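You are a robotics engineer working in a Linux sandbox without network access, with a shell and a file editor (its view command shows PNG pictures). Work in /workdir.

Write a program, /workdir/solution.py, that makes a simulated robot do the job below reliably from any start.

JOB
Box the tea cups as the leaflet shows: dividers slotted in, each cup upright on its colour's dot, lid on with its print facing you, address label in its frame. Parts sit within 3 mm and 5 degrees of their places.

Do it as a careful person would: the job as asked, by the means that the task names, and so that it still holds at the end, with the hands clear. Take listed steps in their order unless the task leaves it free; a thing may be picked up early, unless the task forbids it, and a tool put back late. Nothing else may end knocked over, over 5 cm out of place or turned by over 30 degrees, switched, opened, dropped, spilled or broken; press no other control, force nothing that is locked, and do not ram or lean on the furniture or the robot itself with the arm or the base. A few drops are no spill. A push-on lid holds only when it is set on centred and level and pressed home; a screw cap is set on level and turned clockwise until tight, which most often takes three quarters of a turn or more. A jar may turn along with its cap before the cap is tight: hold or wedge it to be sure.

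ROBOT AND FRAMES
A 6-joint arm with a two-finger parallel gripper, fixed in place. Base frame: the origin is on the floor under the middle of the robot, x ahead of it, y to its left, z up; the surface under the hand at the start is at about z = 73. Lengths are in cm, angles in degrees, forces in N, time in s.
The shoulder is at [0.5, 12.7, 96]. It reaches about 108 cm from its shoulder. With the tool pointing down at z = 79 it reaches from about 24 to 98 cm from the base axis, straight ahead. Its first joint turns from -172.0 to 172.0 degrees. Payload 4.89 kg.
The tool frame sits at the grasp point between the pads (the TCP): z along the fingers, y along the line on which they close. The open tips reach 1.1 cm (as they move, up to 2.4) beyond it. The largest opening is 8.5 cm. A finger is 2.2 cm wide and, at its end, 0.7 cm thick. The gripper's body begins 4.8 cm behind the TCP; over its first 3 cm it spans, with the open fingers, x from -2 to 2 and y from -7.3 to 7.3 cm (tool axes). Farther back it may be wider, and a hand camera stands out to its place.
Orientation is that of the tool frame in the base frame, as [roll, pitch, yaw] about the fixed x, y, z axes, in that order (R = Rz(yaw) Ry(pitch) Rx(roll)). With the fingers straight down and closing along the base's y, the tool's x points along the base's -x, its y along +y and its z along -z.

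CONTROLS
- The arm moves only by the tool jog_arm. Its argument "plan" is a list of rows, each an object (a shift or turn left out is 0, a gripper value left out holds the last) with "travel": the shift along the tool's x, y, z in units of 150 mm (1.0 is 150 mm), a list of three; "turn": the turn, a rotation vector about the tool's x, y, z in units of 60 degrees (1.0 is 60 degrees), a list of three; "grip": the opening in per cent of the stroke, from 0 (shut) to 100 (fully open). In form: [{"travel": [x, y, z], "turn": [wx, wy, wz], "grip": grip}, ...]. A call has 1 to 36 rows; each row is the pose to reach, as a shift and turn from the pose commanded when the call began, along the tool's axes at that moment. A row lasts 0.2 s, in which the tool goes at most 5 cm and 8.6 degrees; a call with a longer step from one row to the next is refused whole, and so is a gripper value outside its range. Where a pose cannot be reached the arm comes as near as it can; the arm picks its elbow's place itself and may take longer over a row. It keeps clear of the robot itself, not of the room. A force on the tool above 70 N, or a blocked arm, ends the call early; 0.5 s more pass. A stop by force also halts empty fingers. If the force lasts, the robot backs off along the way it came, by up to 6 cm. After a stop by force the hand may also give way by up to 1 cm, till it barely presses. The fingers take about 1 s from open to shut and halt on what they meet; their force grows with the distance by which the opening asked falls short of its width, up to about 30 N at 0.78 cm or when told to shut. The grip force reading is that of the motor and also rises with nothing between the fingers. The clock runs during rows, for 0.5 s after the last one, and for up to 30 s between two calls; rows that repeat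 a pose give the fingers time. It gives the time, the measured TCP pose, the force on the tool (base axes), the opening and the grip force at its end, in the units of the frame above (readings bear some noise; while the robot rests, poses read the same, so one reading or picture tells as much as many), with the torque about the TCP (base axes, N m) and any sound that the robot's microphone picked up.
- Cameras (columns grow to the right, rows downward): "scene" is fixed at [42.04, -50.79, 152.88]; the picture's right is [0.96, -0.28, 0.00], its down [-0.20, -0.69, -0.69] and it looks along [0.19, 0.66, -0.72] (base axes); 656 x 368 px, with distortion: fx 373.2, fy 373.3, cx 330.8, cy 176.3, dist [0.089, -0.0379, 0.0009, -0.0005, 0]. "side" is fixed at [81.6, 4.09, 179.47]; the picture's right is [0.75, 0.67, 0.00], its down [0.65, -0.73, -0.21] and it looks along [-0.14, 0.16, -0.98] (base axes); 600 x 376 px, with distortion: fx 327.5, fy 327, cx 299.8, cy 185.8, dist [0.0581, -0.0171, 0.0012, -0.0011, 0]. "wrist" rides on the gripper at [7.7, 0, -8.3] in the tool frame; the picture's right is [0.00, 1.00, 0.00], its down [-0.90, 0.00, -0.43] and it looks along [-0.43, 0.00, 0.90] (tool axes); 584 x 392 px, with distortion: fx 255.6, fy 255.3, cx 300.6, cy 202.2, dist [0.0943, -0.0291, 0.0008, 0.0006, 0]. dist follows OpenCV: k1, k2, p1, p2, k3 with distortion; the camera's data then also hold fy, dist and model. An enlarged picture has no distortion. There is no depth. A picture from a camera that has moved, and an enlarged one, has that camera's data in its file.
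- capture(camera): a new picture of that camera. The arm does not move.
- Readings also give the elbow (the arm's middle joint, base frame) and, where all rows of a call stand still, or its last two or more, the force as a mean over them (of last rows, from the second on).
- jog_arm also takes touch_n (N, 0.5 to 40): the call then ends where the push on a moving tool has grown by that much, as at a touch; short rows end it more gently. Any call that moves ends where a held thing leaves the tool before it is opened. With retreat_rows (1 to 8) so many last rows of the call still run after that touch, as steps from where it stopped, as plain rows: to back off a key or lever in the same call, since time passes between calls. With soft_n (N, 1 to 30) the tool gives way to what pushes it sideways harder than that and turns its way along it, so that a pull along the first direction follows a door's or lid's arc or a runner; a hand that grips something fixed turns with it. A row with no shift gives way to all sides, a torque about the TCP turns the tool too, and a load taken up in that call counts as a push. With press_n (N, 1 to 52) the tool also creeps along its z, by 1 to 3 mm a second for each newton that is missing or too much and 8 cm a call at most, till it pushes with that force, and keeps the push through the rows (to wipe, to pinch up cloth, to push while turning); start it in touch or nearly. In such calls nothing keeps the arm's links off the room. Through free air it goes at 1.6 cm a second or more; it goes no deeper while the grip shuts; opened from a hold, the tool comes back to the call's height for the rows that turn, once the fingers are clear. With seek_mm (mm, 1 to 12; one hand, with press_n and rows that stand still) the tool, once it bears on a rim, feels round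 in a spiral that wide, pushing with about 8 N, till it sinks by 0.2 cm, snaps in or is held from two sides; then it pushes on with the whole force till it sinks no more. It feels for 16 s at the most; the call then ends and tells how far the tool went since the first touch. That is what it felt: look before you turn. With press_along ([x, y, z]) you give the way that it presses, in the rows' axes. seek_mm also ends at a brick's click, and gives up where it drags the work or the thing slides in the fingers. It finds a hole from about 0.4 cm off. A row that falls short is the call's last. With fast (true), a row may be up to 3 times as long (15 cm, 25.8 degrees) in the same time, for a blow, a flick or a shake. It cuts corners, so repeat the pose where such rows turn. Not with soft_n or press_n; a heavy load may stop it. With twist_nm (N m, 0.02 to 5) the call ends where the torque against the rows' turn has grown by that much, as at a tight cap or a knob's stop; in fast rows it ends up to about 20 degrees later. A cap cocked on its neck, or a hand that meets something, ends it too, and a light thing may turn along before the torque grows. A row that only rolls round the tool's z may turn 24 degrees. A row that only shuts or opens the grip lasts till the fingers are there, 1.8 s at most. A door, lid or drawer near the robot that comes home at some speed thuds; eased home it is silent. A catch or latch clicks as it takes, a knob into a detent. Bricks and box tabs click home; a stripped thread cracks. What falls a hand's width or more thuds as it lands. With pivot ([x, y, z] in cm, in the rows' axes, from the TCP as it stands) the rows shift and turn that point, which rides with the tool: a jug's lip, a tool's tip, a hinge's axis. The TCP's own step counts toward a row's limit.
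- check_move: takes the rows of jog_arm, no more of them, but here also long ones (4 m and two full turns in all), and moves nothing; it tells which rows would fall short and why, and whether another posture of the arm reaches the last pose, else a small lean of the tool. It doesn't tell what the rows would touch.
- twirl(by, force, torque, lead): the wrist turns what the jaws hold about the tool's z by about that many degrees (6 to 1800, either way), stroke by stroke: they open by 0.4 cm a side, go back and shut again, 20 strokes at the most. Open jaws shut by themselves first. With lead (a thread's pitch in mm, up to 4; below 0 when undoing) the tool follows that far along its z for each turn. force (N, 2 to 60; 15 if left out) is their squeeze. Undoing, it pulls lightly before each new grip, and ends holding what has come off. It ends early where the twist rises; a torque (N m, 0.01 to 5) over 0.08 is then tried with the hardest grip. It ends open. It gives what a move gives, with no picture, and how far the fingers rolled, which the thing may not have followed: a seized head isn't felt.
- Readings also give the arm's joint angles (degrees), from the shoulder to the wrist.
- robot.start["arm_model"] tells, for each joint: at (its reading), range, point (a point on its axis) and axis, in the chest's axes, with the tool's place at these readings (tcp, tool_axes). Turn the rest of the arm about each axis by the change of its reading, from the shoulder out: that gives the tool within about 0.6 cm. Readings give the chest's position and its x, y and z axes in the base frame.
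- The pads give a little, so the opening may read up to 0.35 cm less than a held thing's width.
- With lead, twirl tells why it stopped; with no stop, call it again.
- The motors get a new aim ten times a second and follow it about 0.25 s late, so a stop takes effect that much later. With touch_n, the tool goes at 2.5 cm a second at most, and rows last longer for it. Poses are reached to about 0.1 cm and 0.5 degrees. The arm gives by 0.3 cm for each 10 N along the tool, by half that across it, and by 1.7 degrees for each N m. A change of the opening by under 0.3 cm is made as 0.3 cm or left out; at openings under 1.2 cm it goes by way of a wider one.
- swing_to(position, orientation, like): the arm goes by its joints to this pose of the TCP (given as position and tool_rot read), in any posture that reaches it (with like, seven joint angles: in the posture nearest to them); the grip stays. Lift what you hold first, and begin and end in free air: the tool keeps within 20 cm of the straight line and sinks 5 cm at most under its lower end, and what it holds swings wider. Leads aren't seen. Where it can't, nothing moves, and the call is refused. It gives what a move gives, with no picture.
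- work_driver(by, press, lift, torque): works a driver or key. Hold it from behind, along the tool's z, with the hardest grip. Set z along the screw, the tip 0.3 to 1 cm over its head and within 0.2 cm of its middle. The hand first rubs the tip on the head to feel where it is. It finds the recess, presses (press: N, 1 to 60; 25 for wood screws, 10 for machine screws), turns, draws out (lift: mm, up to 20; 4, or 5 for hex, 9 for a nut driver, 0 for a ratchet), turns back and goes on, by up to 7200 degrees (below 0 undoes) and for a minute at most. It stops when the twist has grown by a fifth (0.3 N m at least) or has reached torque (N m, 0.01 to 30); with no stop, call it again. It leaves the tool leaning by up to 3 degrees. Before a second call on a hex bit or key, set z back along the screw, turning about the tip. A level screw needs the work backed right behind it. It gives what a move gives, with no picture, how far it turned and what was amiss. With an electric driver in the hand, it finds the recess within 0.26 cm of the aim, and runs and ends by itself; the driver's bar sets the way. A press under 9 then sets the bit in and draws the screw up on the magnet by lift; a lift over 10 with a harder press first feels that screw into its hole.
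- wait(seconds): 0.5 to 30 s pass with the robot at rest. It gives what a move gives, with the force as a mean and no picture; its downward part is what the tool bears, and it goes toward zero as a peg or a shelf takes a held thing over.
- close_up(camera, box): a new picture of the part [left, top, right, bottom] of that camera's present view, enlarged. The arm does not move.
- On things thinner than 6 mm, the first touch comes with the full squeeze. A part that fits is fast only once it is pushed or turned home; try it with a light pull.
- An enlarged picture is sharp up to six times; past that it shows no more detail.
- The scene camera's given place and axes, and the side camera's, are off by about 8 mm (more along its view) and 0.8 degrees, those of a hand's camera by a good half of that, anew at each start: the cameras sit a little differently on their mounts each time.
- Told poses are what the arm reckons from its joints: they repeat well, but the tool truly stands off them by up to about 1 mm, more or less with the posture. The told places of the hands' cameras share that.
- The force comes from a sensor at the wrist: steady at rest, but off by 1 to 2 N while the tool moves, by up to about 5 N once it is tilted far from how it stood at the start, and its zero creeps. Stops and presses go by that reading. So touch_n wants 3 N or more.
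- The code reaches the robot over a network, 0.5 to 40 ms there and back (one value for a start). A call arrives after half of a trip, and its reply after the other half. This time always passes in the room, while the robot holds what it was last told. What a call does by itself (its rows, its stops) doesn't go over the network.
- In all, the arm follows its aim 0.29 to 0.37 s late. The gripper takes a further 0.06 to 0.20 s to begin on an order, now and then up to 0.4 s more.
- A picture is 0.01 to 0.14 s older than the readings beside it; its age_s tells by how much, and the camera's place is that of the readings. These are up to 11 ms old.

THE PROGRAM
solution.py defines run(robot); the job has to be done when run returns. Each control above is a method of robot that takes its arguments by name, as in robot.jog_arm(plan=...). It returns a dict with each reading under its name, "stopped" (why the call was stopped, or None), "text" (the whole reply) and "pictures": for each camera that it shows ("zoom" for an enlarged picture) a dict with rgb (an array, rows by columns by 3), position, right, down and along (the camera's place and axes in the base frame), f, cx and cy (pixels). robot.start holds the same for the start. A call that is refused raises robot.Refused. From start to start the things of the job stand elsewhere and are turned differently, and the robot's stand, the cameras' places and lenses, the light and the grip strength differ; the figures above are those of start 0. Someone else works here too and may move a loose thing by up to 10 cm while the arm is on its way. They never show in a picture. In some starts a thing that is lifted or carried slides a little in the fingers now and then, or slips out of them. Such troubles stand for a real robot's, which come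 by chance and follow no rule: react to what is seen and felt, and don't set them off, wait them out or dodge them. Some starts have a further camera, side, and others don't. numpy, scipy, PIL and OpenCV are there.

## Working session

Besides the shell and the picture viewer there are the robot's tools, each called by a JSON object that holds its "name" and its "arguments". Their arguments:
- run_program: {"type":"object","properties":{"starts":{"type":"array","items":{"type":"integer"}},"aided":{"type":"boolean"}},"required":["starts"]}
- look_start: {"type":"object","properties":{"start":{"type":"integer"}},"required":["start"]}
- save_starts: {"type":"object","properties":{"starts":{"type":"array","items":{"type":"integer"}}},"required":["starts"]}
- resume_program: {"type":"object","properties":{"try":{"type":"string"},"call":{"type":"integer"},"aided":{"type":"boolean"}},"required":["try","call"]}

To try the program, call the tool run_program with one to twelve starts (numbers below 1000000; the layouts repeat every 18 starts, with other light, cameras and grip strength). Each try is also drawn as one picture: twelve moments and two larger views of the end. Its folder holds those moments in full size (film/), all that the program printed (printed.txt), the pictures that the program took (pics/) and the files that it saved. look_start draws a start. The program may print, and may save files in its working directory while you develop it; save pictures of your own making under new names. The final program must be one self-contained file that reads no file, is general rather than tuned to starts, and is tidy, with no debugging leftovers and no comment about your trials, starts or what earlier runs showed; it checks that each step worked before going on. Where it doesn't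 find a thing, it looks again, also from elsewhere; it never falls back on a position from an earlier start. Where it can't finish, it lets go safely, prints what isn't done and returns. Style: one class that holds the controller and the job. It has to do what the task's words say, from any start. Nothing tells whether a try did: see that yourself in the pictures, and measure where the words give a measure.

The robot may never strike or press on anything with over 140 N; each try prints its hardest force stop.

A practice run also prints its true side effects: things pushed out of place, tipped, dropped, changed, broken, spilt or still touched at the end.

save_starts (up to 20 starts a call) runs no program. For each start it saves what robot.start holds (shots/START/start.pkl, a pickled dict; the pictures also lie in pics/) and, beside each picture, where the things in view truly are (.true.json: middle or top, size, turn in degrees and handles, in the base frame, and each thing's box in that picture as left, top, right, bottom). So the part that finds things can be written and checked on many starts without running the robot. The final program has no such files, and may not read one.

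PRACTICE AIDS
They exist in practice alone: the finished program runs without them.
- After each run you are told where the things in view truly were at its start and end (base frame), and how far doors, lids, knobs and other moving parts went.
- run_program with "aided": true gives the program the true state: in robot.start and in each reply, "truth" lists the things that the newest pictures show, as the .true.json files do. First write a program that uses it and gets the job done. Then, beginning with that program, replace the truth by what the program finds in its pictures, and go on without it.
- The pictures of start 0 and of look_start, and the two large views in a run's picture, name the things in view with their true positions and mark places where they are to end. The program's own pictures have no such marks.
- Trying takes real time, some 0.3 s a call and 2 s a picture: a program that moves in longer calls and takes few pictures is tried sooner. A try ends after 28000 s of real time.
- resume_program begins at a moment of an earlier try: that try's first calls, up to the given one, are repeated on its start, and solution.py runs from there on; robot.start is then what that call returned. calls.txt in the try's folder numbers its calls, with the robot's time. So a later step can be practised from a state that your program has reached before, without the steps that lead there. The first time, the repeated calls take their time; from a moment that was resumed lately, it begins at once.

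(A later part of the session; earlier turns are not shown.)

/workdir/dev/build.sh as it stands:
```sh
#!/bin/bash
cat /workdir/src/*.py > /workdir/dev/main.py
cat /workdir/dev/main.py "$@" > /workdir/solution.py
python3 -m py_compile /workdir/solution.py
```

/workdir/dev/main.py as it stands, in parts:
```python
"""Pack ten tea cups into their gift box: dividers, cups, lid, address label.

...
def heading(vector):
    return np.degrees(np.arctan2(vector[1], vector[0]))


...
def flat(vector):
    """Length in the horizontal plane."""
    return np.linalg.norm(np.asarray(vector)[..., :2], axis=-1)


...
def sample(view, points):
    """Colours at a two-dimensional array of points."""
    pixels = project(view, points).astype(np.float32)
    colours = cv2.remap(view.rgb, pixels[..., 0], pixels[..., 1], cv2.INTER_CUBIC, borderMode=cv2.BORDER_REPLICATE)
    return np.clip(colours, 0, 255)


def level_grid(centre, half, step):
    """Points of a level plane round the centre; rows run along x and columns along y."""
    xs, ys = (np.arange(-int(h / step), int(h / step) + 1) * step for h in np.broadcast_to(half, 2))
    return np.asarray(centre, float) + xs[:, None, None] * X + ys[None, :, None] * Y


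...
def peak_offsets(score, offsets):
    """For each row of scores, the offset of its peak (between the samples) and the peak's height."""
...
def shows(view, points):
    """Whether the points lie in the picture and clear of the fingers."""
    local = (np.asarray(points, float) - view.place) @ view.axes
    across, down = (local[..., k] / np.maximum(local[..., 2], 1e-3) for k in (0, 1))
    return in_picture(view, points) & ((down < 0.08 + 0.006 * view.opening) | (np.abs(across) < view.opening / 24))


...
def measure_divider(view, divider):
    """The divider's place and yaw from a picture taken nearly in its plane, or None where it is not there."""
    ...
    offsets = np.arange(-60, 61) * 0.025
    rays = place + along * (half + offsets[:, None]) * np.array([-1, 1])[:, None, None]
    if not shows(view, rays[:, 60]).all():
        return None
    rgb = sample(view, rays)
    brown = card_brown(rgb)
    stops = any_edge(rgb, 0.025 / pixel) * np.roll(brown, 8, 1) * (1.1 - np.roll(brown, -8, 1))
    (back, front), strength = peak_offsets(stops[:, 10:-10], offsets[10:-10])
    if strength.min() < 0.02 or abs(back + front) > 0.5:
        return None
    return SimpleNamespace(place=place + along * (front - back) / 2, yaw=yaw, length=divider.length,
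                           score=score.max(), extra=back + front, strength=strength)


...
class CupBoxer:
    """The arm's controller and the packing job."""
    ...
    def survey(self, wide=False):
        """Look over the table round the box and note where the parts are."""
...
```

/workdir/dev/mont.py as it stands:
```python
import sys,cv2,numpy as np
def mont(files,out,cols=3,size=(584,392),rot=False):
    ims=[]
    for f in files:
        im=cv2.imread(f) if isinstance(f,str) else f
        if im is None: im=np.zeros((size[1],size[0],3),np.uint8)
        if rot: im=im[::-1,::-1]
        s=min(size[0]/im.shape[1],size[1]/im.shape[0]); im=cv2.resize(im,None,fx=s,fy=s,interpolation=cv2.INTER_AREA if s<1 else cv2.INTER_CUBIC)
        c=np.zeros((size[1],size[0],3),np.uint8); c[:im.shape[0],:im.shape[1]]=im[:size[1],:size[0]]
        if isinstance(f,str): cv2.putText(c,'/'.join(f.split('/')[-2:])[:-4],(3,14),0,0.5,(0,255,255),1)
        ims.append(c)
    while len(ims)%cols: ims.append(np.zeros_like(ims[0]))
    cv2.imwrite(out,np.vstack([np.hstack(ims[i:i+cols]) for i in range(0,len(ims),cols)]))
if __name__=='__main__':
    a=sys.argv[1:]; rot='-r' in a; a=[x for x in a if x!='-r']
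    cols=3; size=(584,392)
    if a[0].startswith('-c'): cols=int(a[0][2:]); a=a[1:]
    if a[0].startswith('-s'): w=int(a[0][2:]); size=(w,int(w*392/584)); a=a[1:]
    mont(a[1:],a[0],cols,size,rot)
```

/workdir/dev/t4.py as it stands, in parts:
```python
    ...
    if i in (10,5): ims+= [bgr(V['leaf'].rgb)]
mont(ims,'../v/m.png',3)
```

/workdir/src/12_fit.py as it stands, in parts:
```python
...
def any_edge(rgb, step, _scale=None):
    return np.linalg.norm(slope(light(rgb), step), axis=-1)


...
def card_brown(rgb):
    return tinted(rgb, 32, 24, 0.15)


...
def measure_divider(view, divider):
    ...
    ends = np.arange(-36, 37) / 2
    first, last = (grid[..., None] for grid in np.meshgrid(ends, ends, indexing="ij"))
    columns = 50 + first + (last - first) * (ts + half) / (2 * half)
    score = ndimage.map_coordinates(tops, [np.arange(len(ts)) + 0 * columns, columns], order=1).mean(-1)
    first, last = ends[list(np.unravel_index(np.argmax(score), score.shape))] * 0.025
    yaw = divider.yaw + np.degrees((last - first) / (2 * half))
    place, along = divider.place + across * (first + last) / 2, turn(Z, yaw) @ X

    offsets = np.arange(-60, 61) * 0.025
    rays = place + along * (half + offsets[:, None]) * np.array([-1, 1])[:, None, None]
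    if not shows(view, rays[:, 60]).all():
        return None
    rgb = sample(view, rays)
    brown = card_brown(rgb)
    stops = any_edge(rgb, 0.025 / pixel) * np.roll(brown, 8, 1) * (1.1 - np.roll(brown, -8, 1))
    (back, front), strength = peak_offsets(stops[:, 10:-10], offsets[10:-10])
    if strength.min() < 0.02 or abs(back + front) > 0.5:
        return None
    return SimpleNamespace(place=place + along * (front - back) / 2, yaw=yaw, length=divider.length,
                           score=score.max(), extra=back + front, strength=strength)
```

View /workdir/v/m.png

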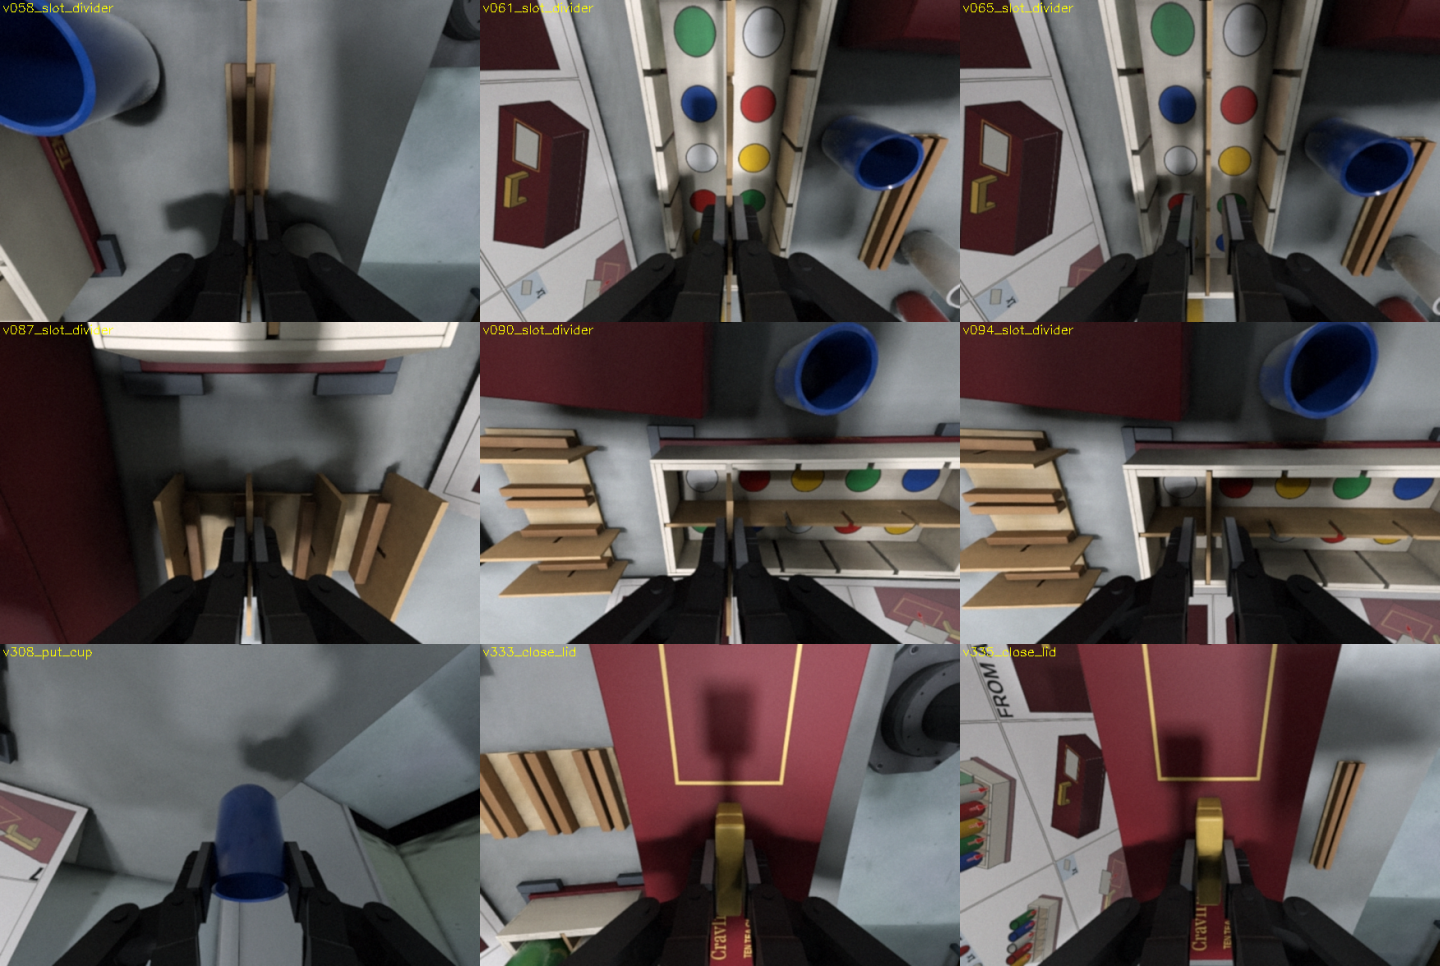

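```bash
cd /workdir/dev && cat data.py | head -40; cat > t7.py <<'E'
from main import *
import pickle,glob,re
def load(f):
    v=pickle.load(open(f,'rb')); v.rgb=v.rgb.astype(np.float32); return v
v=load('../runs/017_start12/v034_slot_divider.pkl')
st=pickle.load(open('../runs/017_start12/state32.pkl','rb'))
d=st['dividers'][0]; print(d)
import main,inspect
src=inspect.getsource(main.measure_divider).replace("    if strength.min()","    print(back,front,strength,place,yaw)\n    if strength.min()")
exec(src,vars(main)); d.yaw=90; print(main.measure_divider(v,d))
im=sample(v,level_grid(d.place,(3,15),0.025)); cv2.imwrite('../v/m.png',np.clip(im[...,::-1]*1.5,0,255))
E
python3 t7.py
```

```text
from main import *
import pickle,json,glob
from mont import mont
def truth(i):
    T={}
    for c in ['scene','side','wrist']:
        for t in json.load(open(f'/workdir/shots/{i%18}/pics/000_{c}.true.json'))['things']: T[(t['name'],tuple(t['centre']))]=t
    return list(T.values())
def sets():
    for f in sorted(glob.glob('/workdir/runs/*/data.pkl')):
        i=int(f.split('start')[1].split('/')[0]); st,V=pickle.load(open(f,'rb'))
        j=CupBoxer.__new__(CupBoxer); j.__dict__.update(st)
        for v in V.values(): v.rgb=v.rgb.astype(np.float32); v.opening=8.5
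        g=np.median(np.concatenate([(v.rgb/(v.rgb.mean(-1,keepdims=True)+1))[::4,::4].reshape(-1,3) for v in V.values()]),0)
        for v in V.values(): v.rgb=(v.rgb/g).astype(np.float32)
        yield i,j,V,truth(i)
def bgr(a): return np.ascontiguousarray(np.clip(a,0,255).astype(np.uint8)[...,::-1])
namespace(place=array([69.93855185, 28.10977096, 77.43637851]), yaw=np.float64(90.0), length=25.0, score=np.float64(0.6635703444480896))
0.12054954766553361 -0.47867634896102174 [1.86756329 0.01547563] [70.03855185 28.10977096 77.43637851] 90.57295779513082
None[ WARN:0@0.810] global loadsave.cpp:1063 imwrite_ Unsupported depth image for selected encoder is fallbacked to CV_8U.
```

View /workdir/v/m.png

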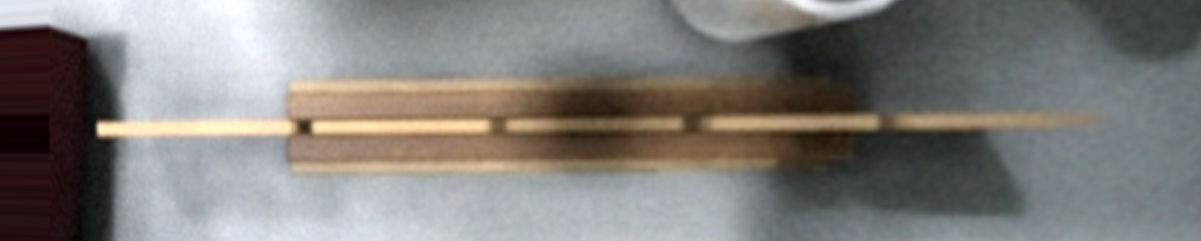

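```bash
cd /workdir/dev && cat > common.py <<'E'
from main import *
import pickle,glob,re,json
from mont import mont
def load(f):
    v=pickle.load(open(f,'rb')); v.rgb=v.rgb.astype(np.float32); return v
def bgr(a): return np.ascontiguousarray(np.clip(a,0,255).astype(np.uint8)[...,::-1])
def state(f):
    j=CupBoxer.__new__(CupBoxer); j.__dict__.update(pickle.load(open(f,'rb'))); return j
E
cat > t7.py <<'E'
from common import *
ims=[]
P=np.array([88.2,38,75.08])
for f in sorted(glob.glob('../runs/017_start8/v[23]*survey.pkl')):
    n=int(f.split('/v')[1][:3])
    if not 276<n<322: continue
    v=load(f)
    if shows(v,P):
        print(n,(v.place-P).round(1)); ims.append(bgr(sample(v,level_grid(P,5,0.025))[::-1,::-1]*1.3))
mont(ims,'../v/m.png',4,(360,360))
E
python3 t7.py
```

```text
283 [-20.8  -0.4  40.1]
285 [-9.2 -0.4 35.8]
287 [ -6.6 -21.   38.4]
299 [-29.8 -10.3  46. ]
301 [-29.9   9.6  46.1]
303 [-21.4   7.5  44.2]
305 [-14.5 -10.5  45.2]
307 [-12.  -30.5  45.9]
317 [ -5.6 -30.6  42.6]
319 [ -7.3 -10.7  40.9]
321 [-12.5   9.7  36.6]
```

View /workdir/v/m.png

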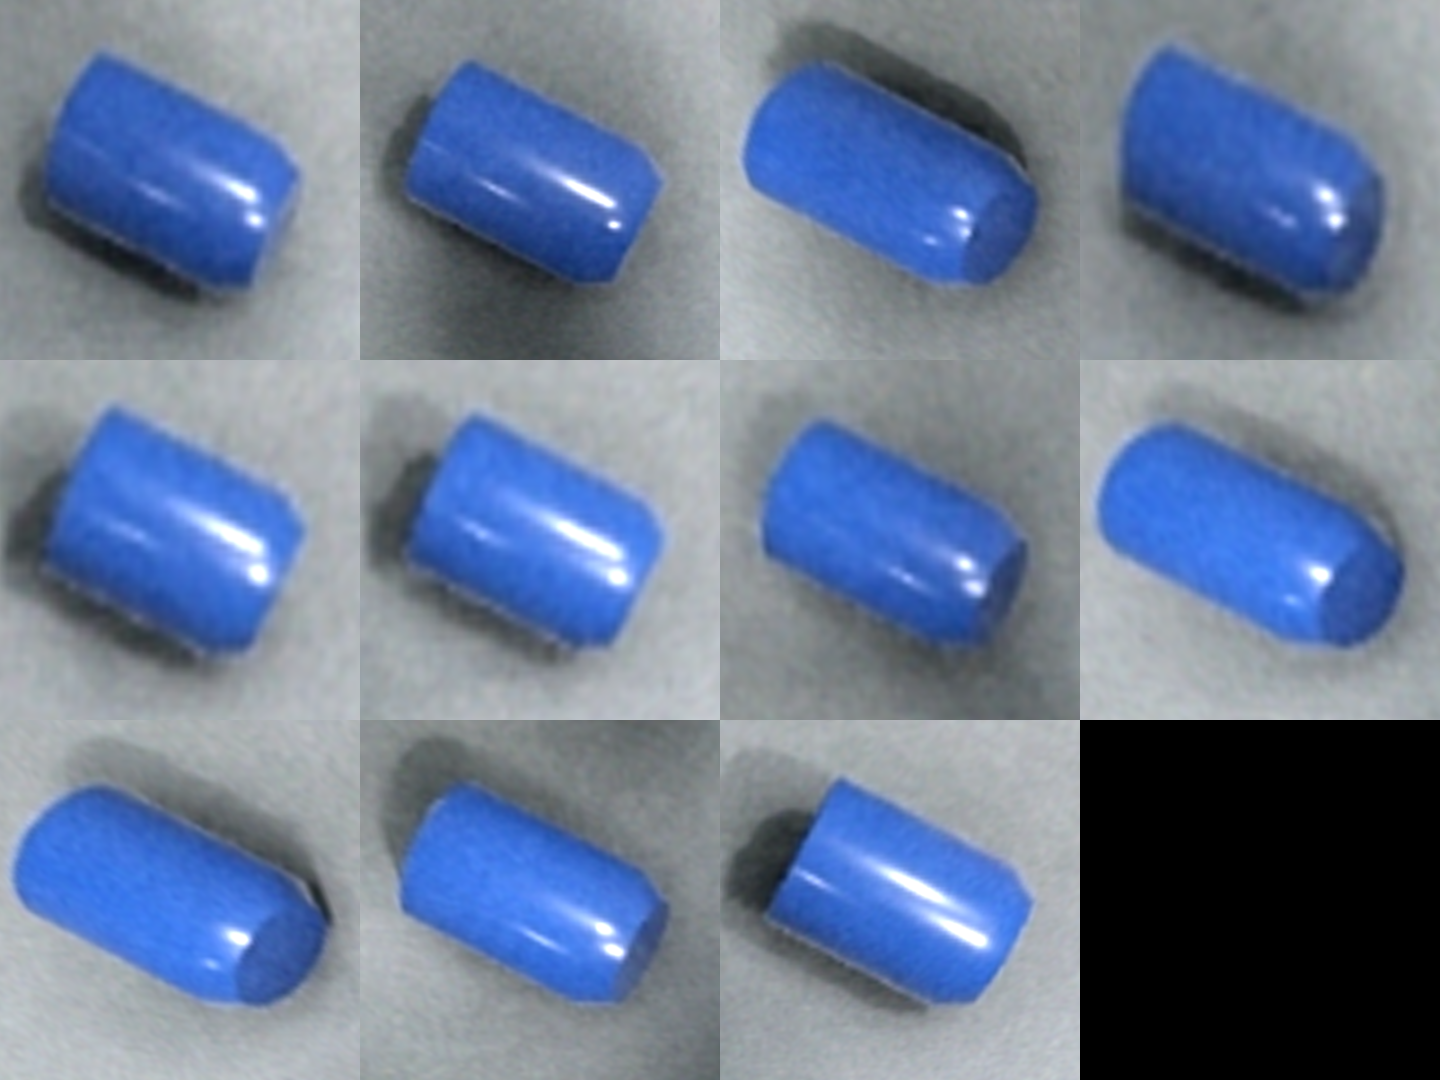

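```bash
cd /workdir && cp -r src dev/src_old1 && python3 - <<'E'
p='src/12_fit.py'; s=open(p).read()
old=s[s.index("    offsets = np.arange(-60, 61) * 0.025\n"):]
new='''    offsets = np.arange(-60, 61) * 0.025
    ends = place + along * (np.array([-half, half])[:, None, None] + offsets[:, None])
    rgb = sample(view, ends)
    brown = card_brown(rgb)
    falls = (np.roll(brown, 8, 1) - np.roll(brown, -8, 1)) * [[-1], [1]]
    stops = any_edge(rgb, 0.025 / pixel) * np.maximum(falls, 0) * shows(view, ends)
    (shift,), (strength,) = peak_offsets(stops.sum(0)[None, 10:-10], offsets[10:-10])
    if score.max() < 0.4 or strength < 0.04:
        return None
    return SimpleNamespace(place=place + along * shift, yaw=yaw, length=divider.length, score=score.max(), strength=strength)
'''
s=s.replace(old,new)
open(p,'w').write(s)
E
dev/build.sh; cd dev; cat > t7.py <<'E'
from common import *
for run in ['016_start0','017_start0','017_start5','017_start8','017_start12']:
    txt=open(f'../runs/{run}/log.txt').read()
    st=state(f'../runs/{run}/state32.pkl')
    for m in re.finditer(r'look slot_divider #(\d+)\n  = measure_divider (.*)',txt):
        v=load(f'../runs/{run}/v{int(m[1]):03d}_slot_divider.pkl')
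        p,R=v.tool
        c=v.place+v.axes[:,2]*(v.place[2]-77.5)/-v.axes[2,2]
        d=min(st.dividers,key=lambda d:flat(d.place-c)); d=SimpleNamespace(**vars(d)); d.yaw=round(heading(-R[:,0])/90)*90
        r=measure_divider(v,d)
        print(run,m[1],m[2][:45],'|',r and (r.place.round(2),round(r.yaw,2),round(r.score,2),round(r.strength,2)))
E
python3 t7.py
```

```text
016_start0 34 {place=[55.01, 18.12, 77.42] yaw=90.00 length | (array([55.01, 18.21, 77.42]), np.float64(90.0), np.float64(1.31), np.float64(0.82))
016_start0 48 {place=[81.03, -11.95, 77.42] yaw=-90.14 leng | (array([ 81.03, -11.95,  77.42]), np.float64(-90.14), np.float64(1.37), np.float64(0.4))
016_start0 61 {place=[72.01, -11.91, 77.42] yaw=-89.86 leng | (array([ 72.01, -11.91,  77.42]), np.float64(-89.86), np.float64(1.36), np.float64(0.47))
016_start0 76 {place=[67.56, -11.94, 77.42] yaw=-90.00 leng | (array([ 67.56, -11.94,  77.42]), np.float64(-90.0), np.float64(1.27), np.float64(0.53))
016_start0 89 {place=[76.53, -11.91, 77.42] yaw=-90.00 leng | (array([ 76.53, -11.91,  77.42]), np.float64(-90.0), np.float64(1.33), np.float64(0.33))
017_start0 34 None | (array([55.01, 18.25, 77.42]), np.float64(90.0), np.float64(1.32), np.float64(0.86))
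017_start0 54 None | (array([55.  , 18.18, 77.42]), np.float64(90.06), np.float64(1.31), np.float64(1.04))
017_start0 74 None | (array([55.02, 18.16, 77.42]), np.float64(89.94), np.float64(1.29), np.float64(0.87))
017_start0 94 None | (array([55.03, 18.24, 77.42]), np.float64(89.91), np.float64(1.29), np.float64(0.65))
017_start5 34 {place=[49.95, 33.08, 77.38] yaw=89.66 length | (array([49.95, 33.07, 77.38]), np.float64(89.66), np.float64(1.13), np.float64(0.3))
017_start5 47 {place=[66.94, 3.1, 77.38] yaw=89.51 length=1 | (array([66.94,  3.11, 77.38]), np.float64(89.51), np.float64(1.39), np.float64(0.38))
017_start5 64 {place=[75.96, 3.08, 77.38] yaw=89.58 length= | (array([75.96,  3.07, 77.38]), np.float64(89.58), np.float64(1.37), np.float64(0.26))
017_start5 77 {place=[71.45, 3.08, 77.38] yaw=89.51 length= | (array([71.45,  3.08, 77.38]), np.float64(89.51), np.float64(1.4), np.float64(0.35))
017_start5 90 {place=[62.47, 3.1, 77.38] yaw=89.72 length=1 | (array([62.47,  3.12, 77.38]), np.float64(89.72), np.float64(1.31), np.float64(0.34))
017_start8 34 {place=[70.01, 13.0, 77.46] yaw=90.20 length= | (array([70.01, 13.02, 77.46]), np.float64(90.2), np.float64(1.34), np.float64(1.29))
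017_start8 48 {place=[91.52, -17.03, 77.46] yaw=-89.51 leng | (array([ 91.52, -17.03,  77.46]), np.float64(-89.51), np.float64(1.37), np.float64(0.59))
017_start8 61 {place=[87.04, -17.03, 77.46] yaw=-89.65 leng | (array([ 87.04, -17.03,  77.46]), np.float64(-89.65), np.float64(1.39), np.float64(0.72))
017_start8 74 {place=[82.52, -17.02, 77.46] yaw=-89.72 leng | (array([ 82.51, -17.02,  77.46]), np.float64(-89.79), np.float64(1.38), np.float64(0.63))
017_start8 87 {place=[96.01, -16.99, 77.46] yaw=-90.00 leng | (array([ 96.01, -16.97,  77.46]), np.float64(-90.0), np.float64(1.35), np.float64(0.85))
017_start8 113 {place=[96.23, -16.63, 77.46] yaw=-90.21 leng | (array([ 96.24, -16.46,  77.46]), np.float64(-89.86), np.float64(1.15), np.float64(0.42))
017_start12 34 None | (array([70.04, 27.99, 77.44]), np.float64(90.57), np.float64(1.19), np.float64(1.71))
017_start12 54 {place=[69.98, 27.96, 77.44] yaw=90.57 length | (array([69.98, 27.99, 77.44]), np.float64(90.57), np.float64(1.22), np.float64(1.85))
017_start12 83 {place=[86.94, -1.94, 77.44] yaw=-89.44 lengt | (array([86.94, -1.94, 77.44]), np.float64(-89.44), np.float64(1.3), np.float64(0.82))
017_start12 96 {place=[91.44, -1.92, 77.44] yaw=-89.44 lengt | (array([91.44, -1.92, 77.44]), np.float64(-89.44), np.float64(1.33), np.float64(0.63))
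017_start12 109 {place=[82.45, -1.93, 77.44] yaw=-89.51 lengt | (array([82.45, -1.94, 77.44]), np.float64(-89.44), np.float64(1.28), np.float64(0.75))
017_start12 122 {place=[95.96, -1.9, 77.44] yaw=-89.30 length | (array([95.95, -1.89, 77.44]), np.float64(-89.3), np.float64(1.39), np.float64(0.54))
```

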